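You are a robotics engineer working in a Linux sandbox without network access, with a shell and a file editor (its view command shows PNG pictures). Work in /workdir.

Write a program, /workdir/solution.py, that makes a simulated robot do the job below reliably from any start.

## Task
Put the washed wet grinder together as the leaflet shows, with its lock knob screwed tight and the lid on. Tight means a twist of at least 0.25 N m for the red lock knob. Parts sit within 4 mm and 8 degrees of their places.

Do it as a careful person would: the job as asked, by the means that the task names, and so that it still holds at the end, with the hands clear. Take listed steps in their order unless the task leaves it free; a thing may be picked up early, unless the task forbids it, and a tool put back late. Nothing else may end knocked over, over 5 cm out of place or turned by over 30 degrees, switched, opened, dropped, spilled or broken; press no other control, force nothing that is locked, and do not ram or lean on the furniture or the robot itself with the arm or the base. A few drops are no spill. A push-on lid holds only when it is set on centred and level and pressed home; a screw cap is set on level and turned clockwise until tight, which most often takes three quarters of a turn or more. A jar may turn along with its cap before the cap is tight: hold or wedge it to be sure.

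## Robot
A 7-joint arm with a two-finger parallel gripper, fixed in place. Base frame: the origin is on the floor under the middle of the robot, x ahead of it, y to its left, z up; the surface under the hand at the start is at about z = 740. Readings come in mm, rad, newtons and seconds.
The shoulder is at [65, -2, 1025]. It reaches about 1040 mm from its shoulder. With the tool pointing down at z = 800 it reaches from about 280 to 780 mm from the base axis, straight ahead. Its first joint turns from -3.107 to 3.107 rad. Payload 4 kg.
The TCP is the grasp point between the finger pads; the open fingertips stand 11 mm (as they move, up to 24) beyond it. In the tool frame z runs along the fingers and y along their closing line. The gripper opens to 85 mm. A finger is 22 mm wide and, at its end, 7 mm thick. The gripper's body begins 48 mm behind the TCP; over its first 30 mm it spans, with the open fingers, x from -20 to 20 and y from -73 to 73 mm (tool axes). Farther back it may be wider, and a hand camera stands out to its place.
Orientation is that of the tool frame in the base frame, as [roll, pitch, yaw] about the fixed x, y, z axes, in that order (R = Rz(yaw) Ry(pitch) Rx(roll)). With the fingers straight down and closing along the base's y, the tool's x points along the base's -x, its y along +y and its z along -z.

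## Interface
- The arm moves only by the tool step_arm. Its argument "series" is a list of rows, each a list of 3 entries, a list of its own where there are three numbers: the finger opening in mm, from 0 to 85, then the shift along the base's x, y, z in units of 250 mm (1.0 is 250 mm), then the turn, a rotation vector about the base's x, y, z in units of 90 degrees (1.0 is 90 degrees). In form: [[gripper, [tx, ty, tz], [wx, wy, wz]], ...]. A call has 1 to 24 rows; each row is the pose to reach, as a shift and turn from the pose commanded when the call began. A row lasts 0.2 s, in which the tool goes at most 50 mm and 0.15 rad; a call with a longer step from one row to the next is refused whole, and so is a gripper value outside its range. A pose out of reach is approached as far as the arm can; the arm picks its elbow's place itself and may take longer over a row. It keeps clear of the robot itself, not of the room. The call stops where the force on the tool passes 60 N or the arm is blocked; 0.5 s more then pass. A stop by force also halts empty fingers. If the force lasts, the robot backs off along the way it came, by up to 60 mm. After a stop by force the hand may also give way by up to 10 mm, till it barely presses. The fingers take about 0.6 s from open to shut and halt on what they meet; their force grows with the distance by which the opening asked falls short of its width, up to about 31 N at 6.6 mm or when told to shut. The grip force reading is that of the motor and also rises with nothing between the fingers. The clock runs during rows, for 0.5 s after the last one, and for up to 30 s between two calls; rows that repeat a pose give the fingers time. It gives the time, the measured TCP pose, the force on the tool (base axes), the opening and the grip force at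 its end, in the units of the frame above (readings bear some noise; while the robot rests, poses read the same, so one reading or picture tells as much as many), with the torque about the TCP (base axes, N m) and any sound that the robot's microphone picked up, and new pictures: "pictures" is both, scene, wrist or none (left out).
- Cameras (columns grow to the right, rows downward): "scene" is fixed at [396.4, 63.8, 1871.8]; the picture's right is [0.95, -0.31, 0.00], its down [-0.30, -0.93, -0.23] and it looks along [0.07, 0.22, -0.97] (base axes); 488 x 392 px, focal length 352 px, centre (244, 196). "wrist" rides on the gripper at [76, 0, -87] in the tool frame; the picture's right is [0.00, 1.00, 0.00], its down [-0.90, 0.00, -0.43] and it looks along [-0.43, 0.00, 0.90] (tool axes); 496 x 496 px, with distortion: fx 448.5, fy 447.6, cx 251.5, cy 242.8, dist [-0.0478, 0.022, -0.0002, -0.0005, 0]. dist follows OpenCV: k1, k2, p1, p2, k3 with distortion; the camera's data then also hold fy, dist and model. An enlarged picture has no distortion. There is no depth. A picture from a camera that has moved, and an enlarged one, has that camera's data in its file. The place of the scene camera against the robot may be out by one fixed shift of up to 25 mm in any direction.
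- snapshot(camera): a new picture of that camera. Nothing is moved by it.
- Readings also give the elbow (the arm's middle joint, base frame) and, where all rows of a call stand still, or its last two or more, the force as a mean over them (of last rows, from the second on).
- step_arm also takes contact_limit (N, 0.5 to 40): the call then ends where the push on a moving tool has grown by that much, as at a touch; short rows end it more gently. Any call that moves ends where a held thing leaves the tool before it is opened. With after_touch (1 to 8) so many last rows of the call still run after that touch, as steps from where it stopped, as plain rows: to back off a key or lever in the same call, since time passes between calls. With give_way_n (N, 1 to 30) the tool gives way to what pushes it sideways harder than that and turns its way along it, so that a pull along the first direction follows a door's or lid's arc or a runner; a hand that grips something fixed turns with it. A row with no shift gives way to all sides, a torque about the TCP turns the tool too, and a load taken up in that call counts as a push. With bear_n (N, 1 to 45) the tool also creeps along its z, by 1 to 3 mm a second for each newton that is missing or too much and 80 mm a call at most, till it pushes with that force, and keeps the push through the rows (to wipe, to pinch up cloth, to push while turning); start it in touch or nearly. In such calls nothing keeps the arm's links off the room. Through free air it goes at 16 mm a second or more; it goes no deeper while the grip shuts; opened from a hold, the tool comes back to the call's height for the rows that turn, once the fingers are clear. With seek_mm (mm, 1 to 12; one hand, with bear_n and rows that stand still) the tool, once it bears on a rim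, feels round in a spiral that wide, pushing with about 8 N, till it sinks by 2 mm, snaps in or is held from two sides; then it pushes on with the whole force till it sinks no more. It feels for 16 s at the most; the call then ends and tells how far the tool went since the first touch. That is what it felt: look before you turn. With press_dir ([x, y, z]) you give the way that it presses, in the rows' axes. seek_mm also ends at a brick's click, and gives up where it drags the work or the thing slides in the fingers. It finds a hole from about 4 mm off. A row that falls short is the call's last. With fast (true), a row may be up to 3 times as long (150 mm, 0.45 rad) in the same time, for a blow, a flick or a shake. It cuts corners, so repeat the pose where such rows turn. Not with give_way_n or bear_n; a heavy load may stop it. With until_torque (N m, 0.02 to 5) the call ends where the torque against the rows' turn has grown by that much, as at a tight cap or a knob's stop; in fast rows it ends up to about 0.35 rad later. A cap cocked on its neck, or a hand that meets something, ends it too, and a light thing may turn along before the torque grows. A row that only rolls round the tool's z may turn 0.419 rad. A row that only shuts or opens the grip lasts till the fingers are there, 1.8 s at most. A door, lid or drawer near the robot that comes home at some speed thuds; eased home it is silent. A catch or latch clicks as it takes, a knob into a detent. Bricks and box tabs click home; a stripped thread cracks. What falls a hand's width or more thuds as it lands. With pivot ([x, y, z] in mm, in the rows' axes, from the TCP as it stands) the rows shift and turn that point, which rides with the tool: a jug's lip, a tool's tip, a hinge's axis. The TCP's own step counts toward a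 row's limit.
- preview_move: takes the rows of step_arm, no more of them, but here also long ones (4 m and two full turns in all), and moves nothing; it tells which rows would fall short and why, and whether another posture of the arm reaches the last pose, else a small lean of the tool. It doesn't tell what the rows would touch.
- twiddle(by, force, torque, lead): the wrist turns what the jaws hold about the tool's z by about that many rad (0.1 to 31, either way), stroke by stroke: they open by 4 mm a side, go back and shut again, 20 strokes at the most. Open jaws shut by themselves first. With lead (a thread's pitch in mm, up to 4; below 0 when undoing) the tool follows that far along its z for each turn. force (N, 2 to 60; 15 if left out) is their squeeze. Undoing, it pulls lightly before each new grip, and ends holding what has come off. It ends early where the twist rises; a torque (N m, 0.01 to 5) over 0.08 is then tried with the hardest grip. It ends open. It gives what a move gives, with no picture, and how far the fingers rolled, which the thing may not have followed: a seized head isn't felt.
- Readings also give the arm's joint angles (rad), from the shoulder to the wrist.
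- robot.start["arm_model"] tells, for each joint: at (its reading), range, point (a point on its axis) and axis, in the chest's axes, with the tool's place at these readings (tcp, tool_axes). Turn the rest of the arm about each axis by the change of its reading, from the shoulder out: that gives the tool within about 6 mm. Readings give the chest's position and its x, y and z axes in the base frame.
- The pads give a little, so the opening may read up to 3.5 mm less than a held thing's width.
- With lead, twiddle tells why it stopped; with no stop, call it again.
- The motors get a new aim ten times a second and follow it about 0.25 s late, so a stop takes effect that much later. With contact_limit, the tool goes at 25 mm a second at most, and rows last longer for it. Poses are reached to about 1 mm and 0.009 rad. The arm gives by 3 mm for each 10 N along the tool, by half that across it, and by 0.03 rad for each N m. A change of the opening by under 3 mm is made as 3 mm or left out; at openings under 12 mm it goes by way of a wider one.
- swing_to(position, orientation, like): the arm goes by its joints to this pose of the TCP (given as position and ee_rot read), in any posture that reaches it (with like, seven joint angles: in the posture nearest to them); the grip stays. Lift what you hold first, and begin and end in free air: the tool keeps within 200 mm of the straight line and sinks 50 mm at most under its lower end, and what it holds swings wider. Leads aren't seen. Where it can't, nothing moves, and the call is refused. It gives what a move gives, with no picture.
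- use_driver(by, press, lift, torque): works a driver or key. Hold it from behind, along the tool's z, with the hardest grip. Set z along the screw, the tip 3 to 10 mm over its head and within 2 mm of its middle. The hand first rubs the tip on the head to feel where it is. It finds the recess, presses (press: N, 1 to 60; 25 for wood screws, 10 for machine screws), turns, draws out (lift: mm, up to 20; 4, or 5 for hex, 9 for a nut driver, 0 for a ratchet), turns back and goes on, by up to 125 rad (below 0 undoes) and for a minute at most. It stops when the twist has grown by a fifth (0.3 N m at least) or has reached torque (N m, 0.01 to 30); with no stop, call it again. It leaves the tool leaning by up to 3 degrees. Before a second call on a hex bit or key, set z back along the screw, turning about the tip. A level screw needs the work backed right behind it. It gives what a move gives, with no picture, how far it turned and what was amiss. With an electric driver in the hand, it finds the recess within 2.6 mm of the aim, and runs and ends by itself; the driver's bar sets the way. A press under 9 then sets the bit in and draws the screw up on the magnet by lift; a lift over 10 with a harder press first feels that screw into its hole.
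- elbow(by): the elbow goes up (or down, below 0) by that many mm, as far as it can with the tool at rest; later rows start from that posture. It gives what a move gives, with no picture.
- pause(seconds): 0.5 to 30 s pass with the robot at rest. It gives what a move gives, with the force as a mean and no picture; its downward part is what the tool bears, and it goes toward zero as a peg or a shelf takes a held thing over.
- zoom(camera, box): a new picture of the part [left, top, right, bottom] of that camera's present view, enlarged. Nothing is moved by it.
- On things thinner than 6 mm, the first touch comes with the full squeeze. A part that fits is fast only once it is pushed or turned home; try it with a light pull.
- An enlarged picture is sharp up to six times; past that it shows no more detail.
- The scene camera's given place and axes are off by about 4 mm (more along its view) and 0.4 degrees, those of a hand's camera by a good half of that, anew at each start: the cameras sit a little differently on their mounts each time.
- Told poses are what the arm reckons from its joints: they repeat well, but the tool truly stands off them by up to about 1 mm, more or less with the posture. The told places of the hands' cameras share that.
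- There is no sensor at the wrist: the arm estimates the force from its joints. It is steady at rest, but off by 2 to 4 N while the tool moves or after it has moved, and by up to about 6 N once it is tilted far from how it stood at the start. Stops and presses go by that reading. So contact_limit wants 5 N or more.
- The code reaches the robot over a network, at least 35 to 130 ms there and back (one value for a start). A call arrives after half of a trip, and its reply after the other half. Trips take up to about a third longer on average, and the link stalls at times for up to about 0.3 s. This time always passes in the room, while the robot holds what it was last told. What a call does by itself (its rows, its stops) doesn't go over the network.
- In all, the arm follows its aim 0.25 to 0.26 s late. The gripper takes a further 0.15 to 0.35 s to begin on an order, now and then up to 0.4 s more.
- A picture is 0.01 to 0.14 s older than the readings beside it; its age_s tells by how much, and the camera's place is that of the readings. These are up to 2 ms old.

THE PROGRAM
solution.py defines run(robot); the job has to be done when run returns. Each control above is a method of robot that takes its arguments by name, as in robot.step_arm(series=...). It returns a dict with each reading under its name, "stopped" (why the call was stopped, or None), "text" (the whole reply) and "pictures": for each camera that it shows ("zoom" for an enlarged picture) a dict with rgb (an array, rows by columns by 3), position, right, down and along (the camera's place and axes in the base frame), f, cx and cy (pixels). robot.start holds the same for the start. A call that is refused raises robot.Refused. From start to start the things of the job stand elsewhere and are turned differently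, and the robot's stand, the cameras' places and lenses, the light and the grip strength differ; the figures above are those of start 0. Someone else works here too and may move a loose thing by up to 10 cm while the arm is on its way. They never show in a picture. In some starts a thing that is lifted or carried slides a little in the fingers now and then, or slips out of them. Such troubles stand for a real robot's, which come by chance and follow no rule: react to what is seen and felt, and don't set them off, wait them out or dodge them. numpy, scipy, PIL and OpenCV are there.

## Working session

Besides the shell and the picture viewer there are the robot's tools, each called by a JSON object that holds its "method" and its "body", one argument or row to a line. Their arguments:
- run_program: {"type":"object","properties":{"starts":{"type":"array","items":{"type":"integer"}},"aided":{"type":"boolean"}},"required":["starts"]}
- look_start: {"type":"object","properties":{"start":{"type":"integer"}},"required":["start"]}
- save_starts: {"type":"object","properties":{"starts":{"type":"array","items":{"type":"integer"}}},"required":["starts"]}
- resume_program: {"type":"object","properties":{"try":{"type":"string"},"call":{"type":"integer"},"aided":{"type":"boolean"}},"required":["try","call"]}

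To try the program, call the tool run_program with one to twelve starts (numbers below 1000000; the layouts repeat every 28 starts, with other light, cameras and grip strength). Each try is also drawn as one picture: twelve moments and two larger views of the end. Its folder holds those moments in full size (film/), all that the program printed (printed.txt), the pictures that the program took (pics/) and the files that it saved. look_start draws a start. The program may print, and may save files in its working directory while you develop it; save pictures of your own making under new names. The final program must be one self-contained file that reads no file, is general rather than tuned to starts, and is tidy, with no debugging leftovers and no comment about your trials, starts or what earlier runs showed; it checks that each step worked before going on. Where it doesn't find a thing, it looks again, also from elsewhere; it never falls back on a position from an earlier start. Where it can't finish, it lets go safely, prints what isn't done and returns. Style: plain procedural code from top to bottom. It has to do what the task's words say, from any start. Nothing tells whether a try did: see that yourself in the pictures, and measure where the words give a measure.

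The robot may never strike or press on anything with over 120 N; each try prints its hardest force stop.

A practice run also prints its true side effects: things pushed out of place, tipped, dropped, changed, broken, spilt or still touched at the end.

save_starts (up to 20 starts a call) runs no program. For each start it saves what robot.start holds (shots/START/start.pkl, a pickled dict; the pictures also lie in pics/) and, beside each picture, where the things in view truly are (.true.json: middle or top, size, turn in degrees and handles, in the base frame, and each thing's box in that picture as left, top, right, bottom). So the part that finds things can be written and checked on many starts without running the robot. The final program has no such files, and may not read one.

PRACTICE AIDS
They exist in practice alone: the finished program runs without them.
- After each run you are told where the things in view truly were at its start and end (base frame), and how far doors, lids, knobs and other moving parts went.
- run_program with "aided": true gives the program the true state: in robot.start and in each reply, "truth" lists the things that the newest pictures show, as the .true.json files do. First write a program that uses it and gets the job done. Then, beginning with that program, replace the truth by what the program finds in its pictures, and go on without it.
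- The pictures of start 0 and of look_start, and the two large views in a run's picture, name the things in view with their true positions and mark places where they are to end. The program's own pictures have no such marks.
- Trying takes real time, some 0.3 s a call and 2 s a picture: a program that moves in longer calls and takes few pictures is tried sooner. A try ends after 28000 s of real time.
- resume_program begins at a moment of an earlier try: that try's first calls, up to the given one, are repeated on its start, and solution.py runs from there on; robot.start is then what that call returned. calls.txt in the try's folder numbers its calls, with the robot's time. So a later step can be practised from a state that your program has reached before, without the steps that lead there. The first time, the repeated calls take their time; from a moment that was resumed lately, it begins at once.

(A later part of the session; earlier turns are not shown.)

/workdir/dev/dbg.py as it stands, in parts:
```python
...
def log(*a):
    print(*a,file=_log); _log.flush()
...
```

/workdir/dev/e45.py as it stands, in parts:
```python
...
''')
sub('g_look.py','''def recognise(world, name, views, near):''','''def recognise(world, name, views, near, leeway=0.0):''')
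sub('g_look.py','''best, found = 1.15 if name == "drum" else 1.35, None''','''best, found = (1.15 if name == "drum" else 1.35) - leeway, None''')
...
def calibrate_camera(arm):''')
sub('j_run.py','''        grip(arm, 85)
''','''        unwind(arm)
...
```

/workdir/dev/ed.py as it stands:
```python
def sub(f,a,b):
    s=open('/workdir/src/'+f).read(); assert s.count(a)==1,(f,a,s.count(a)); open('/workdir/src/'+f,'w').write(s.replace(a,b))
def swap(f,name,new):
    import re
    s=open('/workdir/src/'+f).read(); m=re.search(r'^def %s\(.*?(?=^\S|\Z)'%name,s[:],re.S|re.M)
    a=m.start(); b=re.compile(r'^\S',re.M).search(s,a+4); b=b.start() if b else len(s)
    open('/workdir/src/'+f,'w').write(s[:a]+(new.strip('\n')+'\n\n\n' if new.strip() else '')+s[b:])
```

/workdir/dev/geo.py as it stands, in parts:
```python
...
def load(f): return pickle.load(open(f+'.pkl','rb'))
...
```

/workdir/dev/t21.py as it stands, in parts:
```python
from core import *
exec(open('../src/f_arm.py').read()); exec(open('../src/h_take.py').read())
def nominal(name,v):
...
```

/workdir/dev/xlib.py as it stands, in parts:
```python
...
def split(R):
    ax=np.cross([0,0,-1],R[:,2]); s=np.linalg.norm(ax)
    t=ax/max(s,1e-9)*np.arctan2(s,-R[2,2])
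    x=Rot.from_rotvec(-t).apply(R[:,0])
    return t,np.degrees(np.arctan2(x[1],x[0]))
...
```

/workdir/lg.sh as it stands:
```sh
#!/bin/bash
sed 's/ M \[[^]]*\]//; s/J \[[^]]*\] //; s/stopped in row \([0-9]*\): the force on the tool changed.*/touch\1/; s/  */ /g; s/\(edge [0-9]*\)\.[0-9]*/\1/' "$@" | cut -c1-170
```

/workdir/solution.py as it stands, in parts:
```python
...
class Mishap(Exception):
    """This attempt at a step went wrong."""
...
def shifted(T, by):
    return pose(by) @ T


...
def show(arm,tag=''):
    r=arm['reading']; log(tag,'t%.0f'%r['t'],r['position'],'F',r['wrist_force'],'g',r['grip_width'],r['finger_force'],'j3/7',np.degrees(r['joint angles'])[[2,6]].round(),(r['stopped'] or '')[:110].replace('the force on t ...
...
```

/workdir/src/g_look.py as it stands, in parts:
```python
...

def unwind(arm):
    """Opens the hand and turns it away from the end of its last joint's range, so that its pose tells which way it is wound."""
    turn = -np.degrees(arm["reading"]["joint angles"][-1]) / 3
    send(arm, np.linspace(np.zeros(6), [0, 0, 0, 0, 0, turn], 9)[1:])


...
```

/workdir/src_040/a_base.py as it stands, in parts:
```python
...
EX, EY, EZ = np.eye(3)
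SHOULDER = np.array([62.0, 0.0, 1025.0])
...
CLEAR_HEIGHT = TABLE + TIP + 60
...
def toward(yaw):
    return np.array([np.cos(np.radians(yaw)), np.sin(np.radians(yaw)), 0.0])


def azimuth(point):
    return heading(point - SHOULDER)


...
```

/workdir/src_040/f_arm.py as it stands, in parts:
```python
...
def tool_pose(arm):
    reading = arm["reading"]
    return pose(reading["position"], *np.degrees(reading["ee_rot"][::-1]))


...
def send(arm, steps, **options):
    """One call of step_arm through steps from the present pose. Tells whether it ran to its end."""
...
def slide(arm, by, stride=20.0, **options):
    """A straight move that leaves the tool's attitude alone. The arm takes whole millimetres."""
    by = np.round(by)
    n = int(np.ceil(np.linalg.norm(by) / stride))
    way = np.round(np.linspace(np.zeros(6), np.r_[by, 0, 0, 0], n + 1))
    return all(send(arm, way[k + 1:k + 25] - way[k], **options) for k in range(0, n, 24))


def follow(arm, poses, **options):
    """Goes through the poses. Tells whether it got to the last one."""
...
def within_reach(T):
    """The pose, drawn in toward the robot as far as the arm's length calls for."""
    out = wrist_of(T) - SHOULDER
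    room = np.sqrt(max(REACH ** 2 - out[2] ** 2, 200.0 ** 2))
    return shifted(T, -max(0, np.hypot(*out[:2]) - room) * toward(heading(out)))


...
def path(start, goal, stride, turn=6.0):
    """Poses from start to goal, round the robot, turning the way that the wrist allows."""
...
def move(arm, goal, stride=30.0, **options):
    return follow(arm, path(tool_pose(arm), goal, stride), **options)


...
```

{"method": "run_program", "body": {
  "starts": [147,150,5,13,22,26],
  "aided": true
}}

```text
start 147: the program ran to its end; ended at 948 s after 471 calls; force stops 0; side effects: none; picture: runs/042_start147/film.png
truly, at the start (base frame, mm): grinder base middle [406.0, -312.0, 859.0], turned -154.0 degrees; black drive coupling middle [125.0, -437.0, 751.0], turned -134.0 degrees; grinder drum middle [641.0, 25.0, 806.0], turned -134.0 degrees; green washer middle [77.0, -487.0, 749.0], turned -134.0 degrees; roller cradle middle [298.0, -698.0, 761.0], turned -134.0 degrees; black sleeve middle [190.0, -492.0, 754.0], turned -134.0 degrees; coil spring middle [145.0, -539.0, 755.0], turned -134.0 degrees; brass collar middle [64.0, -668.0, 748.0], turned -134.0 degrees; clear drum lid middle [816.0, -145.0, 783.0], turned -134.0 degrees; roller stone middle [249.0, -575.0, 784.0], turned -134.0 degrees; orange wiper middle [47.0, -549.0, 777.0], turned -134.0 degrees; roller stone middle [166.0, -662.0, 784.0], turned -134.0 degrees; orange wiper middle [-1.0, -599.0, 777.0], turned -134.0 degrees; red lock knob middle [145.0, -742.0, 756.0], turned -134.0 degrees; blue tray middle [176.0, -623.0, 762.0], turned -134.0 degrees
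truly, at the end (base frame, mm): grinder base middle [406.0, -312.0, 859.0], turned -154.0 degrees; grinder drum middle [450.0, -292.0, 889.0], turned -154.0 degrees; green washer middle [449.0, -292.0, 878.0], turned -109.0 degrees; roller cradle middle [449.0, -291.0, 900.0], turned -152.0 degrees; black sleeve middle [449.0, -292.0, 927.0], turned 153.0 degrees; clear drum lid middle [449.0, -291.0, 985.0], turned -160.0 degrees; roller stone middle [400.0, -317.0, 894.0], turned -154.0 degrees; orange wiper middle [414.0, -225.0, 891.0], turned 28.0 degrees; roller stone middle [498.0, -266.0, 894.0], turned 27.0 degrees; orange wiper middle [484.0, -357.0, 891.0], turned -152.0 degrees; red lock knob middle [449.0, -292.0, 980.0], turned -92.0 degrees
The grinder is put together, with its knob tight and its lid on.

start 150: the program ran to its end; ended at 924 s after 462 calls; force stops 0; side effects: none; picture: runs/042_start150/film.png
truly, at the start (base frame, mm): grinder base middle [396.0, 456.0, 859.0], turned -58.0 degrees; black drive coupling middle [503.0, 133.0, 751.0], turned -46.0 degrees; grinder drum middle [51.0, 638.0, 806.0], turned -44.0 degrees; green washer middle [551.0, 82.0, 749.0], turned -46.0 degrees; roller cradle middle [771.0, 293.0, 761.0], turned -46.0 degrees; black sleeve middle [561.0, 195.0, 754.0], turned -46.0 degrees; coil spring middle [606.0, 148.0, 755.0], turned -46.0 degrees; brass collar middle [731.0, 60.0, 748.0], turned -46.0 degrees; clear drum lid middle [221.0, 813.0, 783.0], turned -44.0 degrees; roller stone middle [647.0, 250.0, 784.0], turned -46.0 degrees; orange wiper middle [611.0, 49.0, 777.0], turned -46.0 degrees; roller stone middle [730.0, 163.0, 784.0], turned -46.0 degrees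; orange wiper middle [660.0, -1.0, 777.0], turned -46.0 degrees; red lock knob middle [809.0, 138.0, 756.0], turned -46.0 degrees; blue tray middle [691.0, 174.0, 762.0], turned -46.0 degrees
truly, at the end (base frame, mm): grinder base middle [396.0, 456.0, 859.0], turned -58.0 degrees; grinder drum middle [371.0, 497.0, 889.0], turned -58.0 degrees; green washer middle [370.0, 496.0, 878.0], turned -25.0 degrees; roller cradle middle [370.0, 497.0, 900.0], turned -55.0 degrees; black sleeve middle [371.0, 497.0, 927.0], turned -127.0 degrees; clear drum lid middle [370.0, 496.0, 985.0], turned -65.0 degrees; roller stone middle [401.0, 452.0, 894.0], turned -56.0 degrees; orange wiper middle [308.0, 454.0, 891.0], turned 125.0 degrees; roller stone middle [338.0, 542.0, 894.0], turned 125.0 degrees; orange wiper middle [431.0, 540.0, 891.0], turned -55.0 degrees; red lock knob middle [370.0, 497.0, 980.0], turned 5.0 degrees
The grinder is put together, with its knob tight and its lid on.

start 5: the program ran to its end; ended at 24 s after 20 calls; force stops 0; side effects: none; picture: runs/042_start5/film.png
truly, at the start (base frame, mm): grinder base middle [291.0, 475.0, 859.0], turned -35.0 degrees; black drive coupling middle [389.0, 156.0, 751.0], turned -45.0 degrees; grinder drum middle [-53.0, 665.0, 806.0], turned -48.0 degrees; green washer middle [438.0, 106.0, 749.0], turned -45.0 degrees; roller cradle middle [654.0, 322.0, 761.0], turned -45.0 degrees; black sleeve middle [445.0, 219.0, 754.0], turned -45.0 degrees; coil spring middle [491.0, 173.0, 755.0], turned -45.0 degrees; brass collar middle [619.0, 88.0, 748.0], turned -45.0 degrees; clear drum lid middle [128.0, 829.0, 783.0], turned -48.0 degrees; roller stone middle [531.0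, 276.0, 784.0], turned -45.0 degrees; orange wiper middle [499.0, 75.0, 777.0], turned -45.0 degrees; roller stone middle [616.0, 191.0, 784.0], turned -45.0 degrees; orange wiper middle [549.0, 25.0, 777.0], turned -45.0 degrees; red lock knob middle [695.0, 168.0, 756.0], turned -45.0 degrees
truly, at the end (base frame, mm): grinder base middle [291.0, 475.0, 859.0], turned -35.0 degrees; black drive coupling middle [389.0, 156.0, 751.0], turned -45.0 degrees; grinder drum middle [-53.0, 665.0, 806.0], turned -48.0 degrees; green washer middle [438.0, 106.0, 749.0], turned -45.0 degrees; roller cradle middle [654.0, 322.0, 761.0], turned -45.0 degrees; black sleeve middle [445.0, 219.0, 754.0], turned -45.0 degrees; coil spring middle [491.0, 173.0, 755.0], turned -45.0 degrees; brass collar middle [619.0, 88.0, 748.0], turned -45.0 degrees; clear drum lid middle [128.0, 829.0, 783.0], turned -48.0 degrees; roller stone middle [531.0, 276.0, 784.0], turned -45.0 degrees; orange wiper middle [499.0, 75.0, 777.0], turned -45.0 degrees; roller stone middle [616.0, 191.0, 784.0], turned -45.0 degrees; orange wiper middle [549.0, 25.0, 777.0], turned -45.0 degrees; red lock knob middle [695.0, 168.0, 756.0], turned -45.0 degrees
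Stopped: the arm was held up on its way. Not done: coupling, drum, washer, cradle, stone, stone, wiper, wiper, sleeve, spring, collar, knob, lid.

start 13: the program ran to its end; ended at 23 s after 18 calls; force stops 0; side effects: none; picture: runs/042_start13/film.png
truly, at the start (base frame, mm): grinder base middle [394.0, 341.0, 859.0], turned -46.0 degrees; black drive coupling middle [495.0, 49.0, 751.0], turned -45.0 degrees; grinder drum middle [92.0, 597.0, 806.0], turned -47.0 degrees; green washer middle [544.0, 0.0, 749.0], turned -45.0 degrees; roller cradle middle [760.0, 216.0, 761.0], turned -45.0 degrees; black sleeve middle [552.0, 113.0, 754.0], turned -45.0 degrees; coil spring middle [598.0, 67.0, 755.0], turned -45.0 degrees; brass collar middle [725.0, -18.0, 748.0], turned -45.0 degrees; clear drum lid middle [271.0, 762.0, 783.0], turned -47.0 degrees; roller stone middle [637.0, 170.0, 784.0], turned -45.0 degrees; orange wiper middle [605.0, -31.0, 777.0], turned -45.0 degrees; roller stone middle [722.0, 85.0, 784.0], turned -45.0 degrees; orange wiper middle [655.0, -81.0, 777.0], turned -45.0 degrees; red lock knob middle [801.0, 62.0, 756.0], turned -45.0 degrees
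truly, at the end (base frame, mm): grinder base middle [394.0, 341.0, 859.0], turned -46.0 degrees; black drive coupling middle [495.0, 49.0, 751.0], turned -45.0 degrees; grinder drum middle [92.0, 597.0, 806.0], turned -47.0 degrees; green washer middle [544.0, 0.0, 749.0], turned -45.0 degrees; roller cradle middle [760.0, 216.0, 761.0], turned -45.0 degrees; black sleeve middle [552.0, 113.0, 754.0], turned -45.0 degrees; brass collar middle [725.0, -18.0, 748.0], turned -45.0 degrees; clear drum lid middle [271.0, 762.0, 783.0], turned -47.0 degrees; roller stone middle [637.0, 170.0, 784.0], turned -45.0 degrees; orange wiper middle [605.0, -31.0, 777.0], turned -45.0 degrees; roller stone middle [722.0, 85.0, 784.0], turned -45.0 degrees; orange wiper middle [655.0, -81.0, 777.0], turned -45.0 degrees; red lock knob middle [801.0, 62.0, 756.0], turned -45.0 degrees
Stopped: the arm was held up on its way. Not done: coupling, drum, washer, cradle, stone, stone, wiper, wiper, sleeve, spring, collar, knob, lid.

start 22: the program ran to its end; ended at 25 s after 20 calls; force stops 0; side effects: none; picture: runs/042_start22/film.png
truly, at the start (base frame, mm): grinder base middle [372.0, 416.0, 859.0], turned -68.0 degrees; black drive coupling middle [458.0, 97.0, 751.0], turned -47.0 degrees; grinder drum middle [44.0, 611.0, 806.0], turned -42.0 degrees; green washer middle [505.0, 46.0, 749.0], turned -47.0 degrees; roller cradle middle [729.0, 253.0, 761.0], turned -47.0 degrees; black sleeve middle [517.0, 158.0, 754.0], turned -47.0 degrees; coil spring middle [561.0, 111.0, 755.0], turned -47.0 degrees; brass collar middle [685.0, 21.0, 748.0], turned -47.0 degrees; clear drum lid middle [208.0, 791.0, 783.0], turned -42.0 degrees; roller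 stone middle [604.0, 212.0, 784.0], turned -47.0 degrees; orange wiper middle [565.0, 12.0, 777.0], turned -47.0 degrees; roller stone middle [685.0, 124.0, 784.0], turned -47.0 degrees; orange wiper middle [612.0, -39.0, 777.0], turned -47.0 degrees; red lock knob middle [764.0, 97.0, 756.0], turned -47.0 degrees
truly, at the end (base frame, mm): grinder base middle [372.0, 416.0, 859.0], turned -68.0 degrees; black drive coupling middle [458.0, 97.0, 751.0], turned -47.0 degrees; grinder drum middle [44.0, 611.0, 806.0], turned -42.0 degrees; green washer middle [505.0, 46.0, 749.0], turned -47.0 degrees; roller cradle middle [729.0, 253.0, 761.0], turned -47.0 degrees; black sleeve middle [517.0, 158.0, 754.0], turned -47.0 degrees; coil spring middle [561.0, 111.0, 755.0], turned -47.0 degrees; brass collar middle [685.0, 21.0, 748.0], turned -47.0 degrees; clear drum lid middle [208.0, 791.0, 783.0], turned -42.0 degrees; roller stone middle [604.0, 212.0, 784.0], turned -47.0 degrees; orange wiper middle [565.0, 12.0, 777.0], turned -47.0 degrees; roller stone middle [685.0, 124.0, 784.0], turned -47.0 degrees; orange wiper middle [612.0, -39.0, 777.0], turned -47.0 degrees; red lock knob middle [764.0, 97.0, 756.0], turned -47.0 degrees
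Stopped: the arm was held up on its way. Not done: coupling, drum, washer, cradle, stone, stone, wiper, wiper, sleeve, spring, collar, knob, lid.

start 26: the program ran to its end; ended at 949 s after 471 calls; force stops 0; side effects: none; picture: runs/042_start26/film.png
truly, at the start (base frame, mm): grinder base middle [304.0, 480.0, 859.0], turned -62.0 degrees; black drive coupling middle [424.0, 191.0, 751.0], turned -45.0 degrees; grinder drum middle [-18.0, 693.0, 806.0], turned -45.0 degrees; green washer middle [474.0, 141.0, 749.0], turned -45.0 degrees; roller cradle middle [689.0, 357.0, 761.0], turned -45.0 degrees; black sleeve middle [481.0, 255.0, 754.0], turned -45.0 degrees; coil spring middle [527.0, 209.0, 755.0], turned -45.0 degrees; brass collar middle [654.0, 124.0, 748.0], turned -45.0 degrees; clear drum lid middle [153.0, 867.0, 783.0], turned -45.0 degrees; roller stone middle [566.0, 312.0, 784.0], turned -45.0 degrees; orange wiper middle [535.0, 110.0, 777.0], turned -45.0 degrees; roller stone middle [651.0, 227.0, 784.0], turned -45.0 degrees; orange wiper middle [584.0, 61.0, 777.0], turned -45.0 degrees; red lock knob middle [730.0, 203.0, 756.0], turned -45.0 degrees
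truly, at the end (base frame, mm): grinder base middle [304.0, 480.0, 859.0], turned -62.0 degrees; grinder drum middle [281.0, 522.0, 889.0], turned -66.0 degrees; roller cradle middle [281.0, 523.0, 900.0], turned -59.0 degrees; black sleeve middle [281.0, 522.0, 927.0], turned -137.0 degrees; clear drum lid middle [280.0, 524.0, 985.0], turned -63.0 degrees; roller stone middle [310.0, 475.0, 894.0], turned -60.0 degrees; orange wiper middle [345.0, 561.0, 891.0], turned -59.0 degrees; roller stone middle [252.0, 570.0, 894.0], turned 121.0 degrees; orange wiper middle [217.0, 484.0, 891.0], turned 121.0 degrees; red lock knob middle [281.0, 522.0, 980.0], turned 11.0 degrees
The grinder is put together, with its knob tight and its lid on.
```

```bash
cd /workdir && python - <<'E'
import pickle,glob,numpy as np
np.set_printoptions(precision=0,suppress=True,linewidth=160)
for k in (0,1,3,5,8,13,22,26,150):
    s=pickle.load(open('shots/%d/start.pkl'%k,'rb')); print(k,s['position'],np.degrees(s['joint angles']),s['elbow'])
print([np.degrees(j['range']).round() for j in s['arm_model']['joints']] if 'joints' in s['arm_model'] else s['arm_model'])
E
grep -v found runs/042_start5/log.txt | ./lg.sh;  grep -v found runs/042_start13/log.txt | ./lg.sh
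```

```text
0 [170.5, 335.0, 1102.8] [ 72.   5.  -0.  90.   0.  84. 108.] [77.9, 35.8, 1444.1]
1 [459.5, -25.5, 1117.6] [  50.   32.   95.   82.  -32.   99. -141.] [215.1, 167.9, 1378.0]
3 [372.3, 54.6, 1139.7] [ -58.   25. -101.   87.   25.   97.  139.] [142.1, -155.1, 1408.0]
5 [425.4, -46.6, 1138.3] [-135.  -36.  -76.   80.  -36.  106. -129.] [228.9, 184.0, 1363.9]
8 [458.9, 34.6, 1068.3] [-41.  26. -70.  87.  24.  84. 151.] [188.1, -122.9, 1405.9]
13 [364.3, 93.0, 1141.6] [119. -21.  75.  90.  20.  95. 138.] [137.9, -123.0, 1420.0]
22 [374.7, -32.9, 1124.6] [-120.  -30.  -71.   90.  -28.   99. -133.] [156.8, 189.9, 1388.0]
26 [455.1, -65.3, 1051.1] [  45.   34.   91.   92.  -34.   89. -133.] [236.0, 160.0, 1372.0]
150 [474.3, -27.5, 1032.4] [-50.  34. -77.  89.  34.  83. 151.] [203.0, -184.1, 1374.9]
{'at': [-0.86533, 0.60144, -1.34129, 1.55666, 0.58957, 1.45211, 2.63335], 'range': [[-3.05433, 3.05433], [-2.19911, 2.19911], [-3.05433, 3.05433], [0.03491, 2.53073], [-3.05433, 3.05433], [-2.04204, 2.04204], [-3.05433, 3.05433]], 'point': [[60.0, 0.0, -128.4], [55.9, -3.5, 0.0], [128.2, -98.2, 173.5], [203.2, -184.0, 350.5], [381.9, -78.6, 329.6], [473.8, -27.4, 317.2], [474.0, -27.3, 149.7]], 'axis': [[0.0, 0.0, 1.0], [0.7614, 0.6483, 0.0], [-0.3668, 0.4308, -0.8246], [-0.3474, 0.7588, 0.5509], [-0.8681, -0.4824, 0.117], [-0.4859, 0.874, -0.0015], [-0.0019, 0.0006, 1.0]], 'slides': [False, False, False, False, False, False, False], 'tcp': [474.3, -27.4, 7.7], 'tool_axes': [[-1.0, 0.0009, -0.0019], [0.0009, 1.0, -0.0006], [0.0019, -0.0006, -1.0]]}
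calibrate [ 0.5 -0.3 -5. -0. 0.1 0.1] 0.9202169
MISS [ -11.7 -124.9 -8.4 7.6 -0.3 -11. ] 0
ELBOW t20 [264.9, 507.2, 1236.5] F [-2.6, 1.2, 1.0] g 85.2 0.2 j3/7 [-175. 6.] 
MISS [ -11.9 -125.4 -8.1 7.4 -0.3 -11. ] 0
ELBOW t22 [264.9, 507.2, 1236.4] F [-2.6, 1.3, 1.1] g 85.2 0.0 j3/7 [-175. 6.] 
UNFINISHED the arm was held up on its way
calibrate [1.2 0.1 4.9 0. 0. 0. ] 0.961745
MISS [ -2.9 -69.8 -1.3 4. -0.3 -6.2] 0
ELBOW t19 [373.4, 447.5, 1236.9] F [0.0, 0.9, 1.0] g 85.2 0.0 j3/7 [ 95. -22.] 
MISS [ -1.2 -59.7 1.5 3.1 -0.8 -5.3] 0
ELBOW t21 [364.4, 451.7, 1237.8] F [0.2, 0.6, 2.3] g 85.2 0.0 j3/7 [ 96. -20.] 
UNFINISHED the arm was held up on its way
```

```bash
cd /workdir/dev && cat > e46.py <<'E'
from ed import *
swap('g_look.py','unwind','''
def square_up(arm):
    """Brings the arm, high over the table, into the posture that all later moves count on: elbow up and nothing twisted."""
    slide(arm, (CLEAR_HEIGHT + 130 - tool_pose(arm)[2, 3]) * EZ)
    for aside in (0, 25, -25, 50, -50):
        facing = azimuth(tool_pose(arm)[:3, 3]) + aside
        try:
            arm["reading"] = arm["robot"].swing_to(position=(SHOULDER + 380 * toward(facing) + 145 * EZ).tolist(),
                                                   orientation=[np.pi, 0.0, float(np.radians(facing))],
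                                                   like=np.radians([facing, 10, 0, 75, 0, 95, 0]).tolist())
            log("SWUNG", aside, np.degrees(arm["reading"]["joint angles"]), arm["reading"]["position"], arm["reading"]["stopped"])  #D
            return
        except arm["robot"].Refused as why:
            print("No swing that way: %s" % why)
    # Failing that, the hand is at least turned away from the end of its last joint's range.
    send(arm, np.linspace(np.zeros(6), [0, 0, 0, 0, 0, -np.degrees(arm["reading"]["joint angles"][-1]) / 3], 9)[1:])
''')
sub('j_run.py','unwind(arm)','square_up(arm)')
E
python e46.py; cd ..; cat > /tmp/x.py <<'E'
ORDER=[]
_s=survey
def survey(arm,world):
    _s(arm,world); print(np.degrees(arm["reading"]["joint angles"])); print(open('log.txt').read().split('found')[0])
E
./mk.sh /tmp/x.py
```

```text
(no output)
```

{"method": "run_program", "body": {
  "starts": [5,13,22,1],
  "aided": true
}}

```text
start 5: the program ran to its end; ended at 67 s after 34 calls; force stops 0; side effects: none; picture: runs/043_start5/film.png
truly, at the start (base frame, mm): grinder base middle [291.0, 475.0, 859.0], turned -35.0 degrees; black drive coupling middle [389.0, 156.0, 751.0], turned -45.0 degrees; grinder drum middle [-53.0, 665.0, 806.0], turned -48.0 degrees; green washer middle [438.0, 106.0, 749.0], turned -45.0 degrees; roller cradle middle [654.0, 322.0, 761.0], turned -45.0 degrees; black sleeve middle [445.0, 219.0, 754.0], turned -45.0 degrees; coil spring middle [491.0, 173.0, 755.0], turned -45.0 degrees; brass collar middle [619.0, 88.0, 748.0], turned -45.0 degrees; clear drum lid middle [128.0, 829.0, 783.0], turned -48.0 degrees; roller stone middle [531.0, 276.0, 784.0], turned -45.0 degrees; orange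 wiper middle [499.0, 75.0, 777.0], turned -45.0 degrees; roller stone middle [616.0, 191.0, 784.0], turned -45.0 degrees; orange wiper middle [549.0, 25.0, 777.0], turned -45.0 degrees; red lock knob middle [695.0, 168.0, 756.0], turned -45.0 degrees
truly, at the end (base frame, mm): grinder base middle [291.0, 475.0, 859.0], turned -35.0 degrees; black drive coupling middle [389.0, 156.0, 751.0], turned -45.0 degrees; grinder drum middle [-53.0, 665.0, 806.0], turned -48.0 degrees; green washer middle [438.0, 106.0, 749.0], turned -45.0 degrees; roller cradle middle [654.0, 322.0, 761.0], turned -45.0 degrees; black sleeve middle [445.0, 219.0, 754.0], turned -45.0 degrees; brass collar middle [619.0, 88.0, 748.0], turned -45.0 degrees; clear drum lid middle [128.0, 829.0, 783.0], turned -48.0 degrees; roller stone middle [531.0, 276.0, 784.0], turned -45.0 degrees; orange wiper middle [499.0, 75.0, 777.0], turned -45.0 degrees; roller stone middle [616.0, 191.0, 784.0], turned -45.0 degrees; orange wiper middle [549.0, 25.0, 777.0], turned -45.0 degrees; red lock knob middle [695.0, 168.0, 756.0], turned -45.0 degrees
[-10.5   5.7   0.7  97.4  -0.8  47.    0.6]
SWUNG 0 [-9.6  9.7 -2.5 73.   0.3 97.3 -0.2] [439.0, -48.4, 1169.6] None
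calibrate [ 0.5 -0.3 -5.  -0.   0.   0.1] 0.9593003

The grinder is put together, with its knob tight and its lid on.

start 13: the program ran to its end; ended at 49 s after 18 calls; force stops 0; side effects: none; picture: runs/043_start13/film.png
truly, at the start (base frame, mm): grinder base middle [394.0, 341.0, 859.0], turned -46.0 degrees; black drive coupling middle [495.0, 49.0, 751.0], turned -45.0 degrees; grinder drum middle [92.0, 597.0, 806.0], turned -47.0 degrees; green washer middle [544.0, 0.0, 749.0], turned -45.0 degrees; roller cradle middle [760.0, 216.0, 761.0], turned -45.0 degrees; black sleeve middle [552.0, 113.0, 754.0], turned -45.0 degrees; coil spring middle [598.0, 67.0, 755.0], turned -45.0 degrees; brass collar middle [725.0, -18.0, 748.0], turned -45.0 degrees; clear drum lid middle [271.0, 762.0, 783.0], turned -47.0 degrees; roller stone middle [637.0, 170.0, 784.0], turned -45.0 degrees; orange wiper middle [605.0, -31.0, 777.0], turned -45.0 degrees; roller stone middle [722.0, 85.0, 784.0], turned -45.0 degrees; orange wiper middle [655.0, -81.0, 777.0], turned -45.0 degrees; red lock knob middle [801.0, 62.0, 756.0], turned -45.0 degrees
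truly, at the end (base frame, mm): grinder base middle [394.0, 341.0, 859.0], turned -46.0 degrees; black drive coupling middle [495.0, 49.0, 751.0], turned -45.0 degrees; grinder drum middle [92.0, 597.0, 806.0], turned -47.0 degrees; green washer middle [544.0, 0.0, 749.0], turned -45.0 degrees; roller cradle middle [760.0, 216.0, 761.0], turned -45.0 degrees; black sleeve middle [552.0, 113.0, 754.0], turned -45.0 degrees; brass collar middle [725.0, -18.0, 748.0], turned -45.0 degrees; clear drum lid middle [271.0, 762.0, 783.0], turned -47.0 degrees; roller stone middle [637.0, 170.0, 784.0], turned -45.0 degrees; orange wiper middle [605.0, -31.0, 777.0], turned -45.0 degrees; roller stone middle [722.0, 85.0, 784.0], turned -45.0 degrees; orange wiper middle [655.0, -81.0, 777.0], turned -45.0 degrees; red lock knob middle [801.0, 62.0, 756.0], turned -45.0 degrees
[ 61.1  10.4 -33.5  71.9   9.6  64.8  -6.5]
SWUNG 0 [17.1  9.6  0.  73.2  0.3 97.2  0. ] [425.4, 112.2, 1169.8] None
calibrate [ 1.1  0.1  5.1  0.  -0.  -0. ] 0.9319957

The grinder is put together, with its knob tight and its lid on.

start 22: the program ran to its end; ended at 46 s after 18 calls; force stops 0; side effects: none; picture: runs/043_start22/film.png
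truly, at the start (base frame, mm): grinder base middle [372.0, 416.0, 859.0], turned -68.0 degrees; black drive coupling middle [458.0, 97.0, 751.0], turned -47.0 degrees; grinder drum middle [44.0, 611.0, 806.0], turned -42.0 degrees; green washer middle [505.0, 46.0, 749.0], turned -47.0 degrees; roller cradle middle [729.0, 253.0, 761.0], turned -47.0 degrees; black sleeve middle [517.0, 158.0, 754.0], turned -47.0 degrees; coil spring middle [561.0, 111.0, 755.0], turned -47.0 degrees; brass collar middle [685.0, 21.0, 748.0], turned -47.0 degrees; clear drum lid middle [208.0, 791.0, 783.0], turned -42.0 degrees; roller stone middle [604.0, 212.0, 784.0], turned -47.0 degrees; orange wiper middle [565.0, 12.0, 777.0], turned -47.0 degrees; roller stone middle [685.0, 124.0, 784.0], turned -47.0 degrees; orange wiper middle [612.0, -39.0, 777.0], turned -47.0 degrees; red lock knob middle [764.0, 97.0, 756.0], turned -47.0 degrees
truly, at the end (base frame, mm): grinder base middle [372.0, 416.0, 859.0], turned -68.0 degrees; black drive coupling middle [458.0, 97.0, 751.0], turned -47.0 degrees; grinder drum middle [44.0, 611.0, 806.0], turned -42.0 degrees; green washer middle [505.0, 46.0, 749.0], turned -47.0 degrees; roller cradle middle [729.0, 253.0, 761.0], turned -47.0 degrees; black sleeve middle [517.0, 158.0, 754.0], turned -47.0 degrees; coil spring middle [561.0, 111.0, 755.0], turned -47.0 degrees; brass collar middle [685.0, 21.0, 748.0], turned -47.0 degrees; clear drum lid middle [208.0, 791.0, 783.0], turned -42.0 degrees; roller stone middle [604.0, 212.0, 784.0], turned -47.0 degrees; orange wiper middle [565.0, 12.0, 777.0], turned -47.0 degrees; roller stone middle [685.0, 124.0, 784.0], turned -47.0 degrees; orange wiper middle [612.0,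 -39.0, 777.0], turned -47.0 degrees; red lock knob middle [764.0, 97.0, 756.0], turned -47.0 degrees
[ 58.4  11.7 -43.5  72.   12.7  64.7  -8.5]
SWUNG 0 [-8.   9.7 -2.1 72.9  0.2 97.4 -0.3] [440.0, -40.4, 1170.5] None
calibrate [-0.2 -0.3  2.2 -0.   0.   0. ] 0.97298133

The grinder is put together, with its knob tight and its lid on.

start 1: the program ran to its end; ended at 46 s after 18 calls; force stops 0; side effects: none; picture: runs/043_start1/film.png
truly, at the start (base frame, mm): grinder base middle [376.0, 354.0, 859.0], turned -55.0 degrees; black drive coupling middle [495.0, 49.0, 751.0], turned -45.0 degrees; grinder drum middle [71.0, 585.0, 806.0], turned -43.0 degrees; green washer middle [544.0, 0.0, 749.0], turned -45.0 degrees; roller cradle middle [760.0, 216.0, 761.0], turned -45.0 degrees; black sleeve middle [552.0, 113.0, 754.0], turned -45.0 degrees; coil spring middle [598.0, 67.0, 755.0], turned -45.0 degrees; brass collar middle [725.0, -18.0, 748.0], turned -45.0 degrees; clear drum lid middle [236.0, 765.0, 783.0], turned -43.0 degrees; roller stone middle [637.0, 170.0, 784.0], turned -45.0 degrees; orange wiper middle [605.0, -31.0, 777.0], turned -45.0 degrees; roller stone middle [722.0, 85.0, 784.0], turned -45.0 degrees; orange wiper middle [655.0, -81.0, 777.0], turned -45.0 degrees; red lock knob middle [801.0, 62.0, 756.0], turned -45.0 degrees; blue tray middle [682.0, 95.0, 762.0], turned -45.0 degrees
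truly, at the end (base frame, mm): grinder base middle [376.0, 354.0, 859.0], turned -55.0 degrees; black drive coupling middle [495.0, 49.0, 751.0], turned -45.0 degrees; grinder drum middle [71.0, 585.0, 806.0], turned -43.0 degrees; green washer middle [544.0, 0.0, 749.0], turned -45.0 degrees; roller cradle middle [760.0, 216.0, 761.0], turned -45.0 degrees; black sleeve middle [552.0, 113.0, 754.0], turned -45.0 degrees; coil spring middle [598.0, 67.0, 755.0], turned -45.0 degrees; brass collar middle [725.0, -18.0, 748.0], turned -45.0 degrees; clear drum lid middle [236.0, 765.0, 783.0], turned -43.0 degrees; roller stone middle [637.0, 170.0, 784.0], turned -45.0 degrees; orange wiper middle [605.0, -31.0, 777.0], turned -45.0 degrees; roller stone middle [722.0, 85.0, 784.0], turned -45.0 degrees; orange wiper middle [655.0, -81.0, 777.0], turned -45.0 degrees; red lock knob middle [801.0, 62.0, 756.0], turned -45.0 degrees
[ 56.5  10.8 -37.3  72.   10.4  64.6  -6.5]
SWUNG 0 [-1.6  9.7  3.  72.9 -0.6 97.6  0.5] [441.1, -25.1, 1170.4] None
calibrate [ 0.1  1.2 -2.8 -0.  -0.   0.1] 0.96557844

The grinder is put together, with its knob tight and its lid on.
```

```bash
cd /workdir && grep -c ELBOW runs/03[4-9]*/log.txt runs/04[02]*/log.txt | grep -v ':0'; for d in runs/03[7-9]* runs/04[02]*; do grep -o 'j3/7 \[[^]]*' $d/log.txt | tr -d '[' | awk '{a=$2<0?-$2:$2; b=$3<0?-$3:$3; if(a>m)m=a; if(b>n)n=b} END{printf "%d/%d ", m,n}'; done; echo; ./lg.sh runs/043_start5/log.txt | grep found; ls runs/043_start5/*.pkl | wc -l
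```

```text
runs/040_start150/log.txt:2
runs/042_start13/log.txt:2
runs/042_start22/log.txt:2
runs/042_start5/log.txt:2
29/91 74/130 61/156 66/165 61/134 83/130 61/141 76/143 56/125 70/111 59/129 81/133 47/125 47/125 71/126 83/138 58/118 79/142 78/134 89/152 42/125 78/118 74/134 81/132 50/125 83/151 72/133 0/0 34/118 61/133 100/175 96/22 57/123 80/158 173/5 70/138 175/6 
found collar [619.1 87.7] 0 1.96
found sleeve [445.6 219. ] -0 1.94
found washer [438.7 105.6] 0 1.87
found wiper [487.6 62.9] 44 1.86
found wiper [537.4 13.1] 45 1.84
found base [251.2 502.7] -35 1.79
found knob [695.3 167.3] 17 1.78
found lid [127. 828.] -0 1.77
found stone [615.3 191.1] 136 1.75
found drum [-53.1 664.6] -0 1.74
found stone [531.6 275. ] 135 1.73
found cradle [654.5 322.1] 135 1.67
found spring [491.2 171.8] -0 1.59
found coupling [388.8 154.8] 74 1.91
15
```

```bash
cd /workdir/dev && cat > e47.py <<'E'
from ed import *
swap('g_look.py','square_up','')
swap('f_arm.py','travel','''
def square_up(arm):
    """Brings the arm, high over the table, into the posture that its moves count on: elbow up and no joint twisted."""
    high = CLEAR_HEIGHT + 130
    move(arm, within_reach(shifted(tool_pose(arm), (high - tool_pose(arm)[2, 3]) * EZ)))
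    if tool_pose(arm)[2, 3] < high - 60:
        return
    for aside in (0, 25, -25, 50, -50):
        facing = azimuth(tool_pose(arm)[:3, 3]) + aside
        try:
            arm["reading"] = arm["robot"].swing_to(position=(SHOULDER * [1, 1, 0] + 380 * toward(facing) + high * EZ).tolist(),
                                                   orientation=np.radians([180, 0, facing]).tolist(),
                                                   like=np.radians([facing, 10, 0, 75, 0, 95, 0]).tolist())
            log("swung", aside, np.degrees(arm["reading"]["joint angles"]), arm["reading"]["position"], arm["reading"]["stopped"])  #D
            return
        except arm["robot"].Refused as reason:
            print("The arm can't swing there: %s" % reason)


def travel(arm, goal, height=CLEAR_HEIGHT, stride=36.0):
    """Up to the height, across, and down to the goal. If the arm falls short, it tries again from a better posture."""
    for _ in range(2):
        start = tool_pose(arm)
        corners = [start] + [within_reach(shifted(T, max(0, height - T[2, 3]) * EZ)) for T in (start, goal)] + [goal]
        if follow(arm, [within_reach(T) for a, b in zip(corners, corners[1:]) for T in path(a, b, stride)]):
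            return
        if "force" in str(arm["reading"]["stopped"]):
            break
        if arm["load"] and arm["load"]["name"] == "drum":
            arm["reading"] = arm["robot"].elbow(by=200)
        else:
            square_up(arm)
        show(arm, "ELBOW")  #D
    raise Mishap("the arm was held up on its way")
''')
E
python e47.py; cd ..; cat > final.sh <<'E'
#!/bin/bash
cd /workdir; cat src/[a-y]_*.py | sed '/#D$/d' > solution.py
E
chmod +x final.sh; ./final.sh; python -m pyflakes solution.py 2>&1 | head; python - <<'E'
import ast,re,collections
s=open('/workdir/solution.py').read(); t=ast.parse(s)
names=collections.Counter(n.id for n in ast.walk(t) if isinstance(n,ast.Name) and isinstance(n.ctx,ast.Load))
top=[n.name for n in t.body if isinstance(n,(ast.FunctionDef,ast.ClassDef))]+[x.id for n in t.body if isinstance(n,ast.Assign) for tg in n.targets for x in ast.walk(tg) if isinstance(x,ast.Name)]
print('unused',[n for n in top if not names[n]])
import builtins
for f in t.body:
    if isinstance(f,ast.FunctionDef):
        st={n.id for n in ast.walk(f) if isinstance(n,ast.Name) and isinstance(n.ctx,ast.Store)}|{a.arg for n in ast.walk(f) if isinstance(n,ast.arguments) for a in n.args+[x for x in (n.vararg,n.kwarg) if x]}|{n.name for n in ast.walk(f) if isinstance(n,(ast.FunctionDef,ast.ExceptHandler)) and n is not f and n.name}
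        ld={n.id for n in ast.walk(f) if isinstance(n,ast.Name) and isinstance(n.ctx,ast.Load)}
        a=st-ld-{'_'}; b=ld-st-set(top)-set(dir(builtins))-{'np','cv2','Rotation'}
        if a or b: print(f.name,'unused',a,'undefined',b)
print(len(s.split('\n')),max(map(len,s.split('\n'))), sum(len(l)>130 for l in s.split('\n')))
for l in s.split('\n'):
    if len(l)>130: print(len(l),l)
E
```

```text
python3.13: No module named pyflakes
unused ['run', 'EY']
set_down unused {'world'} undefined set()
1584 155 8
131     return dict(points=np.vstack(points), tangents=np.vstack(tangents), solids=list(solids), rods=list(rods), gap=gap, grain=grain)
139     return shape([circle(17.8, 44.8), circle(8.7, 45), circle(103.6, 125, 180), circle(108.6, 125, 180)], [cylinder(102, 24, 25)], gap=1.2)
155     "wiper": kind(wiper_shape(), "orange", 45, 10, 360, 2, middle=17, plain=0.25, sure=0.11, width=8, clear=9.0, ahead=-8.0, spare=22, look=150, yaws=[0]),
135         if score > 0.1 and len(found) < 4 + 3 * part["count"] and all(apart(T, other) > max(20, part["radius"]) for _, other in found):
135         found = [(score, name, T) for name in PARTS if len(loose[name]) < PARTS[name]["count"] for score, T in candidates(name, views)]
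137     moved, moved_share = best_of(fit(form, tool @ pose(slip), views, [6, 1, 6, 0.4, 0.4, 1.5], [1.5, 0, 1.5, 0, 0, 0]) for slip in slips)
141     places = sorted(spacing * np.mgrid[-8:9, -8:9, :1].reshape(3, -1).T, key=lambda p: np.linalg.norm(apply(to_hand, p - off) * [0.4, 1, 0]))
132     return np.hypot(*off[:2]) < (3.2 if name == "lid" else 4.5) and abs(off[2]) < (10 if name == "drum" else 4.5) and tilt_of(T) < 8
```

```bash
cd /workdir && grep -n -v '#D$' src/*.py | awk '{l=$0; sub(/^[^:]*:[0-9]*:/,"",l); if(length(l)>120) print $0}' | sed 's#^src/##'
```

```text
b_shapes.py:47:    """Points along the sharp edges, the solids that may hide them, rods (end, end, radius), and the size of any texture."""
b_shapes.py:57:    return dict(points=np.vstack(points), tangents=np.vstack(tangents), solids=list(solids), rods=list(rods), gap=gap, grain=grain)
b_shapes.py:101:    return shape([circle(9.8, 20.3), circle(7.2, 20.3), circle(9.8, 0.6)], wall, [(2 * EZ, 20 * EZ, 9.8)], 1.0, grain=1.0)
b_shapes.py:111:    return shape([circle(17.8, 44.8), circle(8.7, 45), circle(103.6, 125, 180), circle(108.6, 125, 180)], [cylinder(102, 24, 25)], gap=1.2)
b_shapes.py:115:    """The drum's round edges (radius, height) as seen from a grip on its rim. Its frame lies in the mouth of the bore."""
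c_fit.py:185:    """The correction to the wrist camera's told place that puts the fingers where they are seen, and the share of that fit."""
c_fit.py:187:    seen, share = best_of(fit(finger_shape(opening), tool, views, [5, 5, 5, 0.1, 0.1, 0.1], [span, span, span, 0, 0, 0], 0.8)
d_parts.py:20:    "cradle": kind(cradle_shape(), "grey", 100, 14, 180, width=54, lean=20, clear=3.0, ahead=18.0, hover=50, yaws=[90, 270]),
d_parts.py:22:    "wiper": kind(wiper_shape(), "orange", 45, 10, 360, 2, middle=17, plain=0.25, sure=0.11, width=8, clear=9.0, ahead=-8.0, spare=22, look=150, yaws=[0]),
d_parts.py:34:TOPS = dict(wiper=(25.5, 2.5), lid=(78, 1.4))  # the heights of their tops under a press, and how much higher they may be felt
d_parts.py:35:ORDER = ["coupling", "drum", "washer", "cradle", "stone", "stone", "wiper", "wiper", "sleeve", "spring", "collar", "knob", "lid"]
e_find.py:52:    """The part's patch on its level as seen from the eye, which is given from the patch's middle, and a rim round it."""
e_find.py:119:        if score > 0.1 and len(found) < 4 + 3 * part["count"] and all(apart(T, other) > max(20, part["radius"]) for _, other in found):
e_find.py:126:        on_tray = min(1, share_round(views, "blue", T, 135 if broad else part["radius"] + 25) / (0.12 if broad else 0.35))
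e_find.py:129:        T, share = best_of(settle(part, T @ pose(yaw=turn), views) for turn in ((0, 20, 40) if part["period"] == 60 else (0,)))
f_arm.py:25:    if arm["load"] and ("left the tool" in str(arm["reading"]["stopped"]) or opening(arm) < arm["load"]["part"]["width"] - 4.5):
f_arm.py:126:            arm["reading"] = arm["robot"].swing_to(position=(SHOULDER * [1, 1, 0] + 380 * toward(facing) + high * EZ).tolist(),
g_look.py:4:    """The arm's state. load: the part in the hand; left: the pose at which it left the hand; blocked: yaws of failed grips."""
g_look.py:56:        found = [(score, name, T) for name in PARTS if len(loose[name]) < PARTS[name]["count"] for score, T in candidates(name, views)]
g_look.py:78:        mounted = name != "base" and (np.abs(apply(inv(middle_of("base", world["base"])), T[:3, 3])[:2]) < (180, 130)).all()
g_look.py:102:            T = recognise(world, name, sweep(arm, np.arange(-60, 49, 21) + azimuth(world["base"][:3, 3]), radius, 520), near)
h_take.py:6:    The axis passes `ahead` mm in front of the fingertips' middle; their lowest corner is `clear` mm over the part's origin.
h_take.py:51:               for n, poses in world["loose"].items() for T in poses[n == name:] if n != "base" and apart(T, grasp) < 200)
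h_take.py:66:        return abs(wrap(yaw - facing)) + 100 * failed + 20 * crowding(world, name, grasp) + 50 * max(0, stretch(grasp) - REACH)
h_take.py:105:        if seen is None or apart(seen, T) > 25 or (part["period"] and abs(wrap(yaw_of(seen) - yaw_of(T), part["period"])) > 25):
h_take.py:167:    """Corrects the drum's pose in the tool's frame: its sag by how far it has wedged the fingers apart, the rest by sight."""
h_take.py:179:    """Looks at the held part and corrects its pose in the tool's frame, as it may have slid or swung between the pads."""
h_take.py:184:    moved, moved_share = best_of(fit(form, tool @ pose(slip), views, [6, 1, 6, 0.4, 0.4, 1.5], [1.5, 0, 1.5, 0, 0, 0]) for slip in slips)
h_take.py:187:        moved, moved_share = best_of([(moved, moved_share), (swung, swung_share - 0.004 * abs(step_of(inv(tool) @ swung)[4]))])
h_take.py:199:    """The tool's pose that holds the part at that place with that yaw: upright, or at the tilt that it has to hang at."""
i_mount.py:14:    """Finds the shaft's tip with the hand in the attitude that it will work in, from `ahead` mm short of it and both sides.
i_mount.py:23:        found, share = fit(shaft_shape(), world["base"], views, [span, span, 0.7, 0, 0, 0], [span, span, 0, 0, 0, 0], 0.8)
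i_mount.py:48:    places = sorted(spacing * np.mgrid[-8:9, -8:9, :1].reshape(3, -1).T, key=lambda p: np.linalg.norm(apply(to_hand, p - off) * [0.4, 1, 0]))
i_mount.py:150:    """Screws the knob down from the shaft's tip, half a turn at a time, till it has stood the full torque twice running."""
i_mount.py:225:    way = [pose(seat + up * EZ + aside * toward(facing + 90), facing, 0, tilt) @ holding_at(arm, (0, 0, 0), yaw - facing)
i_mount.py:263:    return np.hypot(*off[:2]) < (3.2 if name == "lid" else 4.5) and abs(off[2]) < (10 if name == "drum" else 4.5) and tilt_of(T) < 8
```

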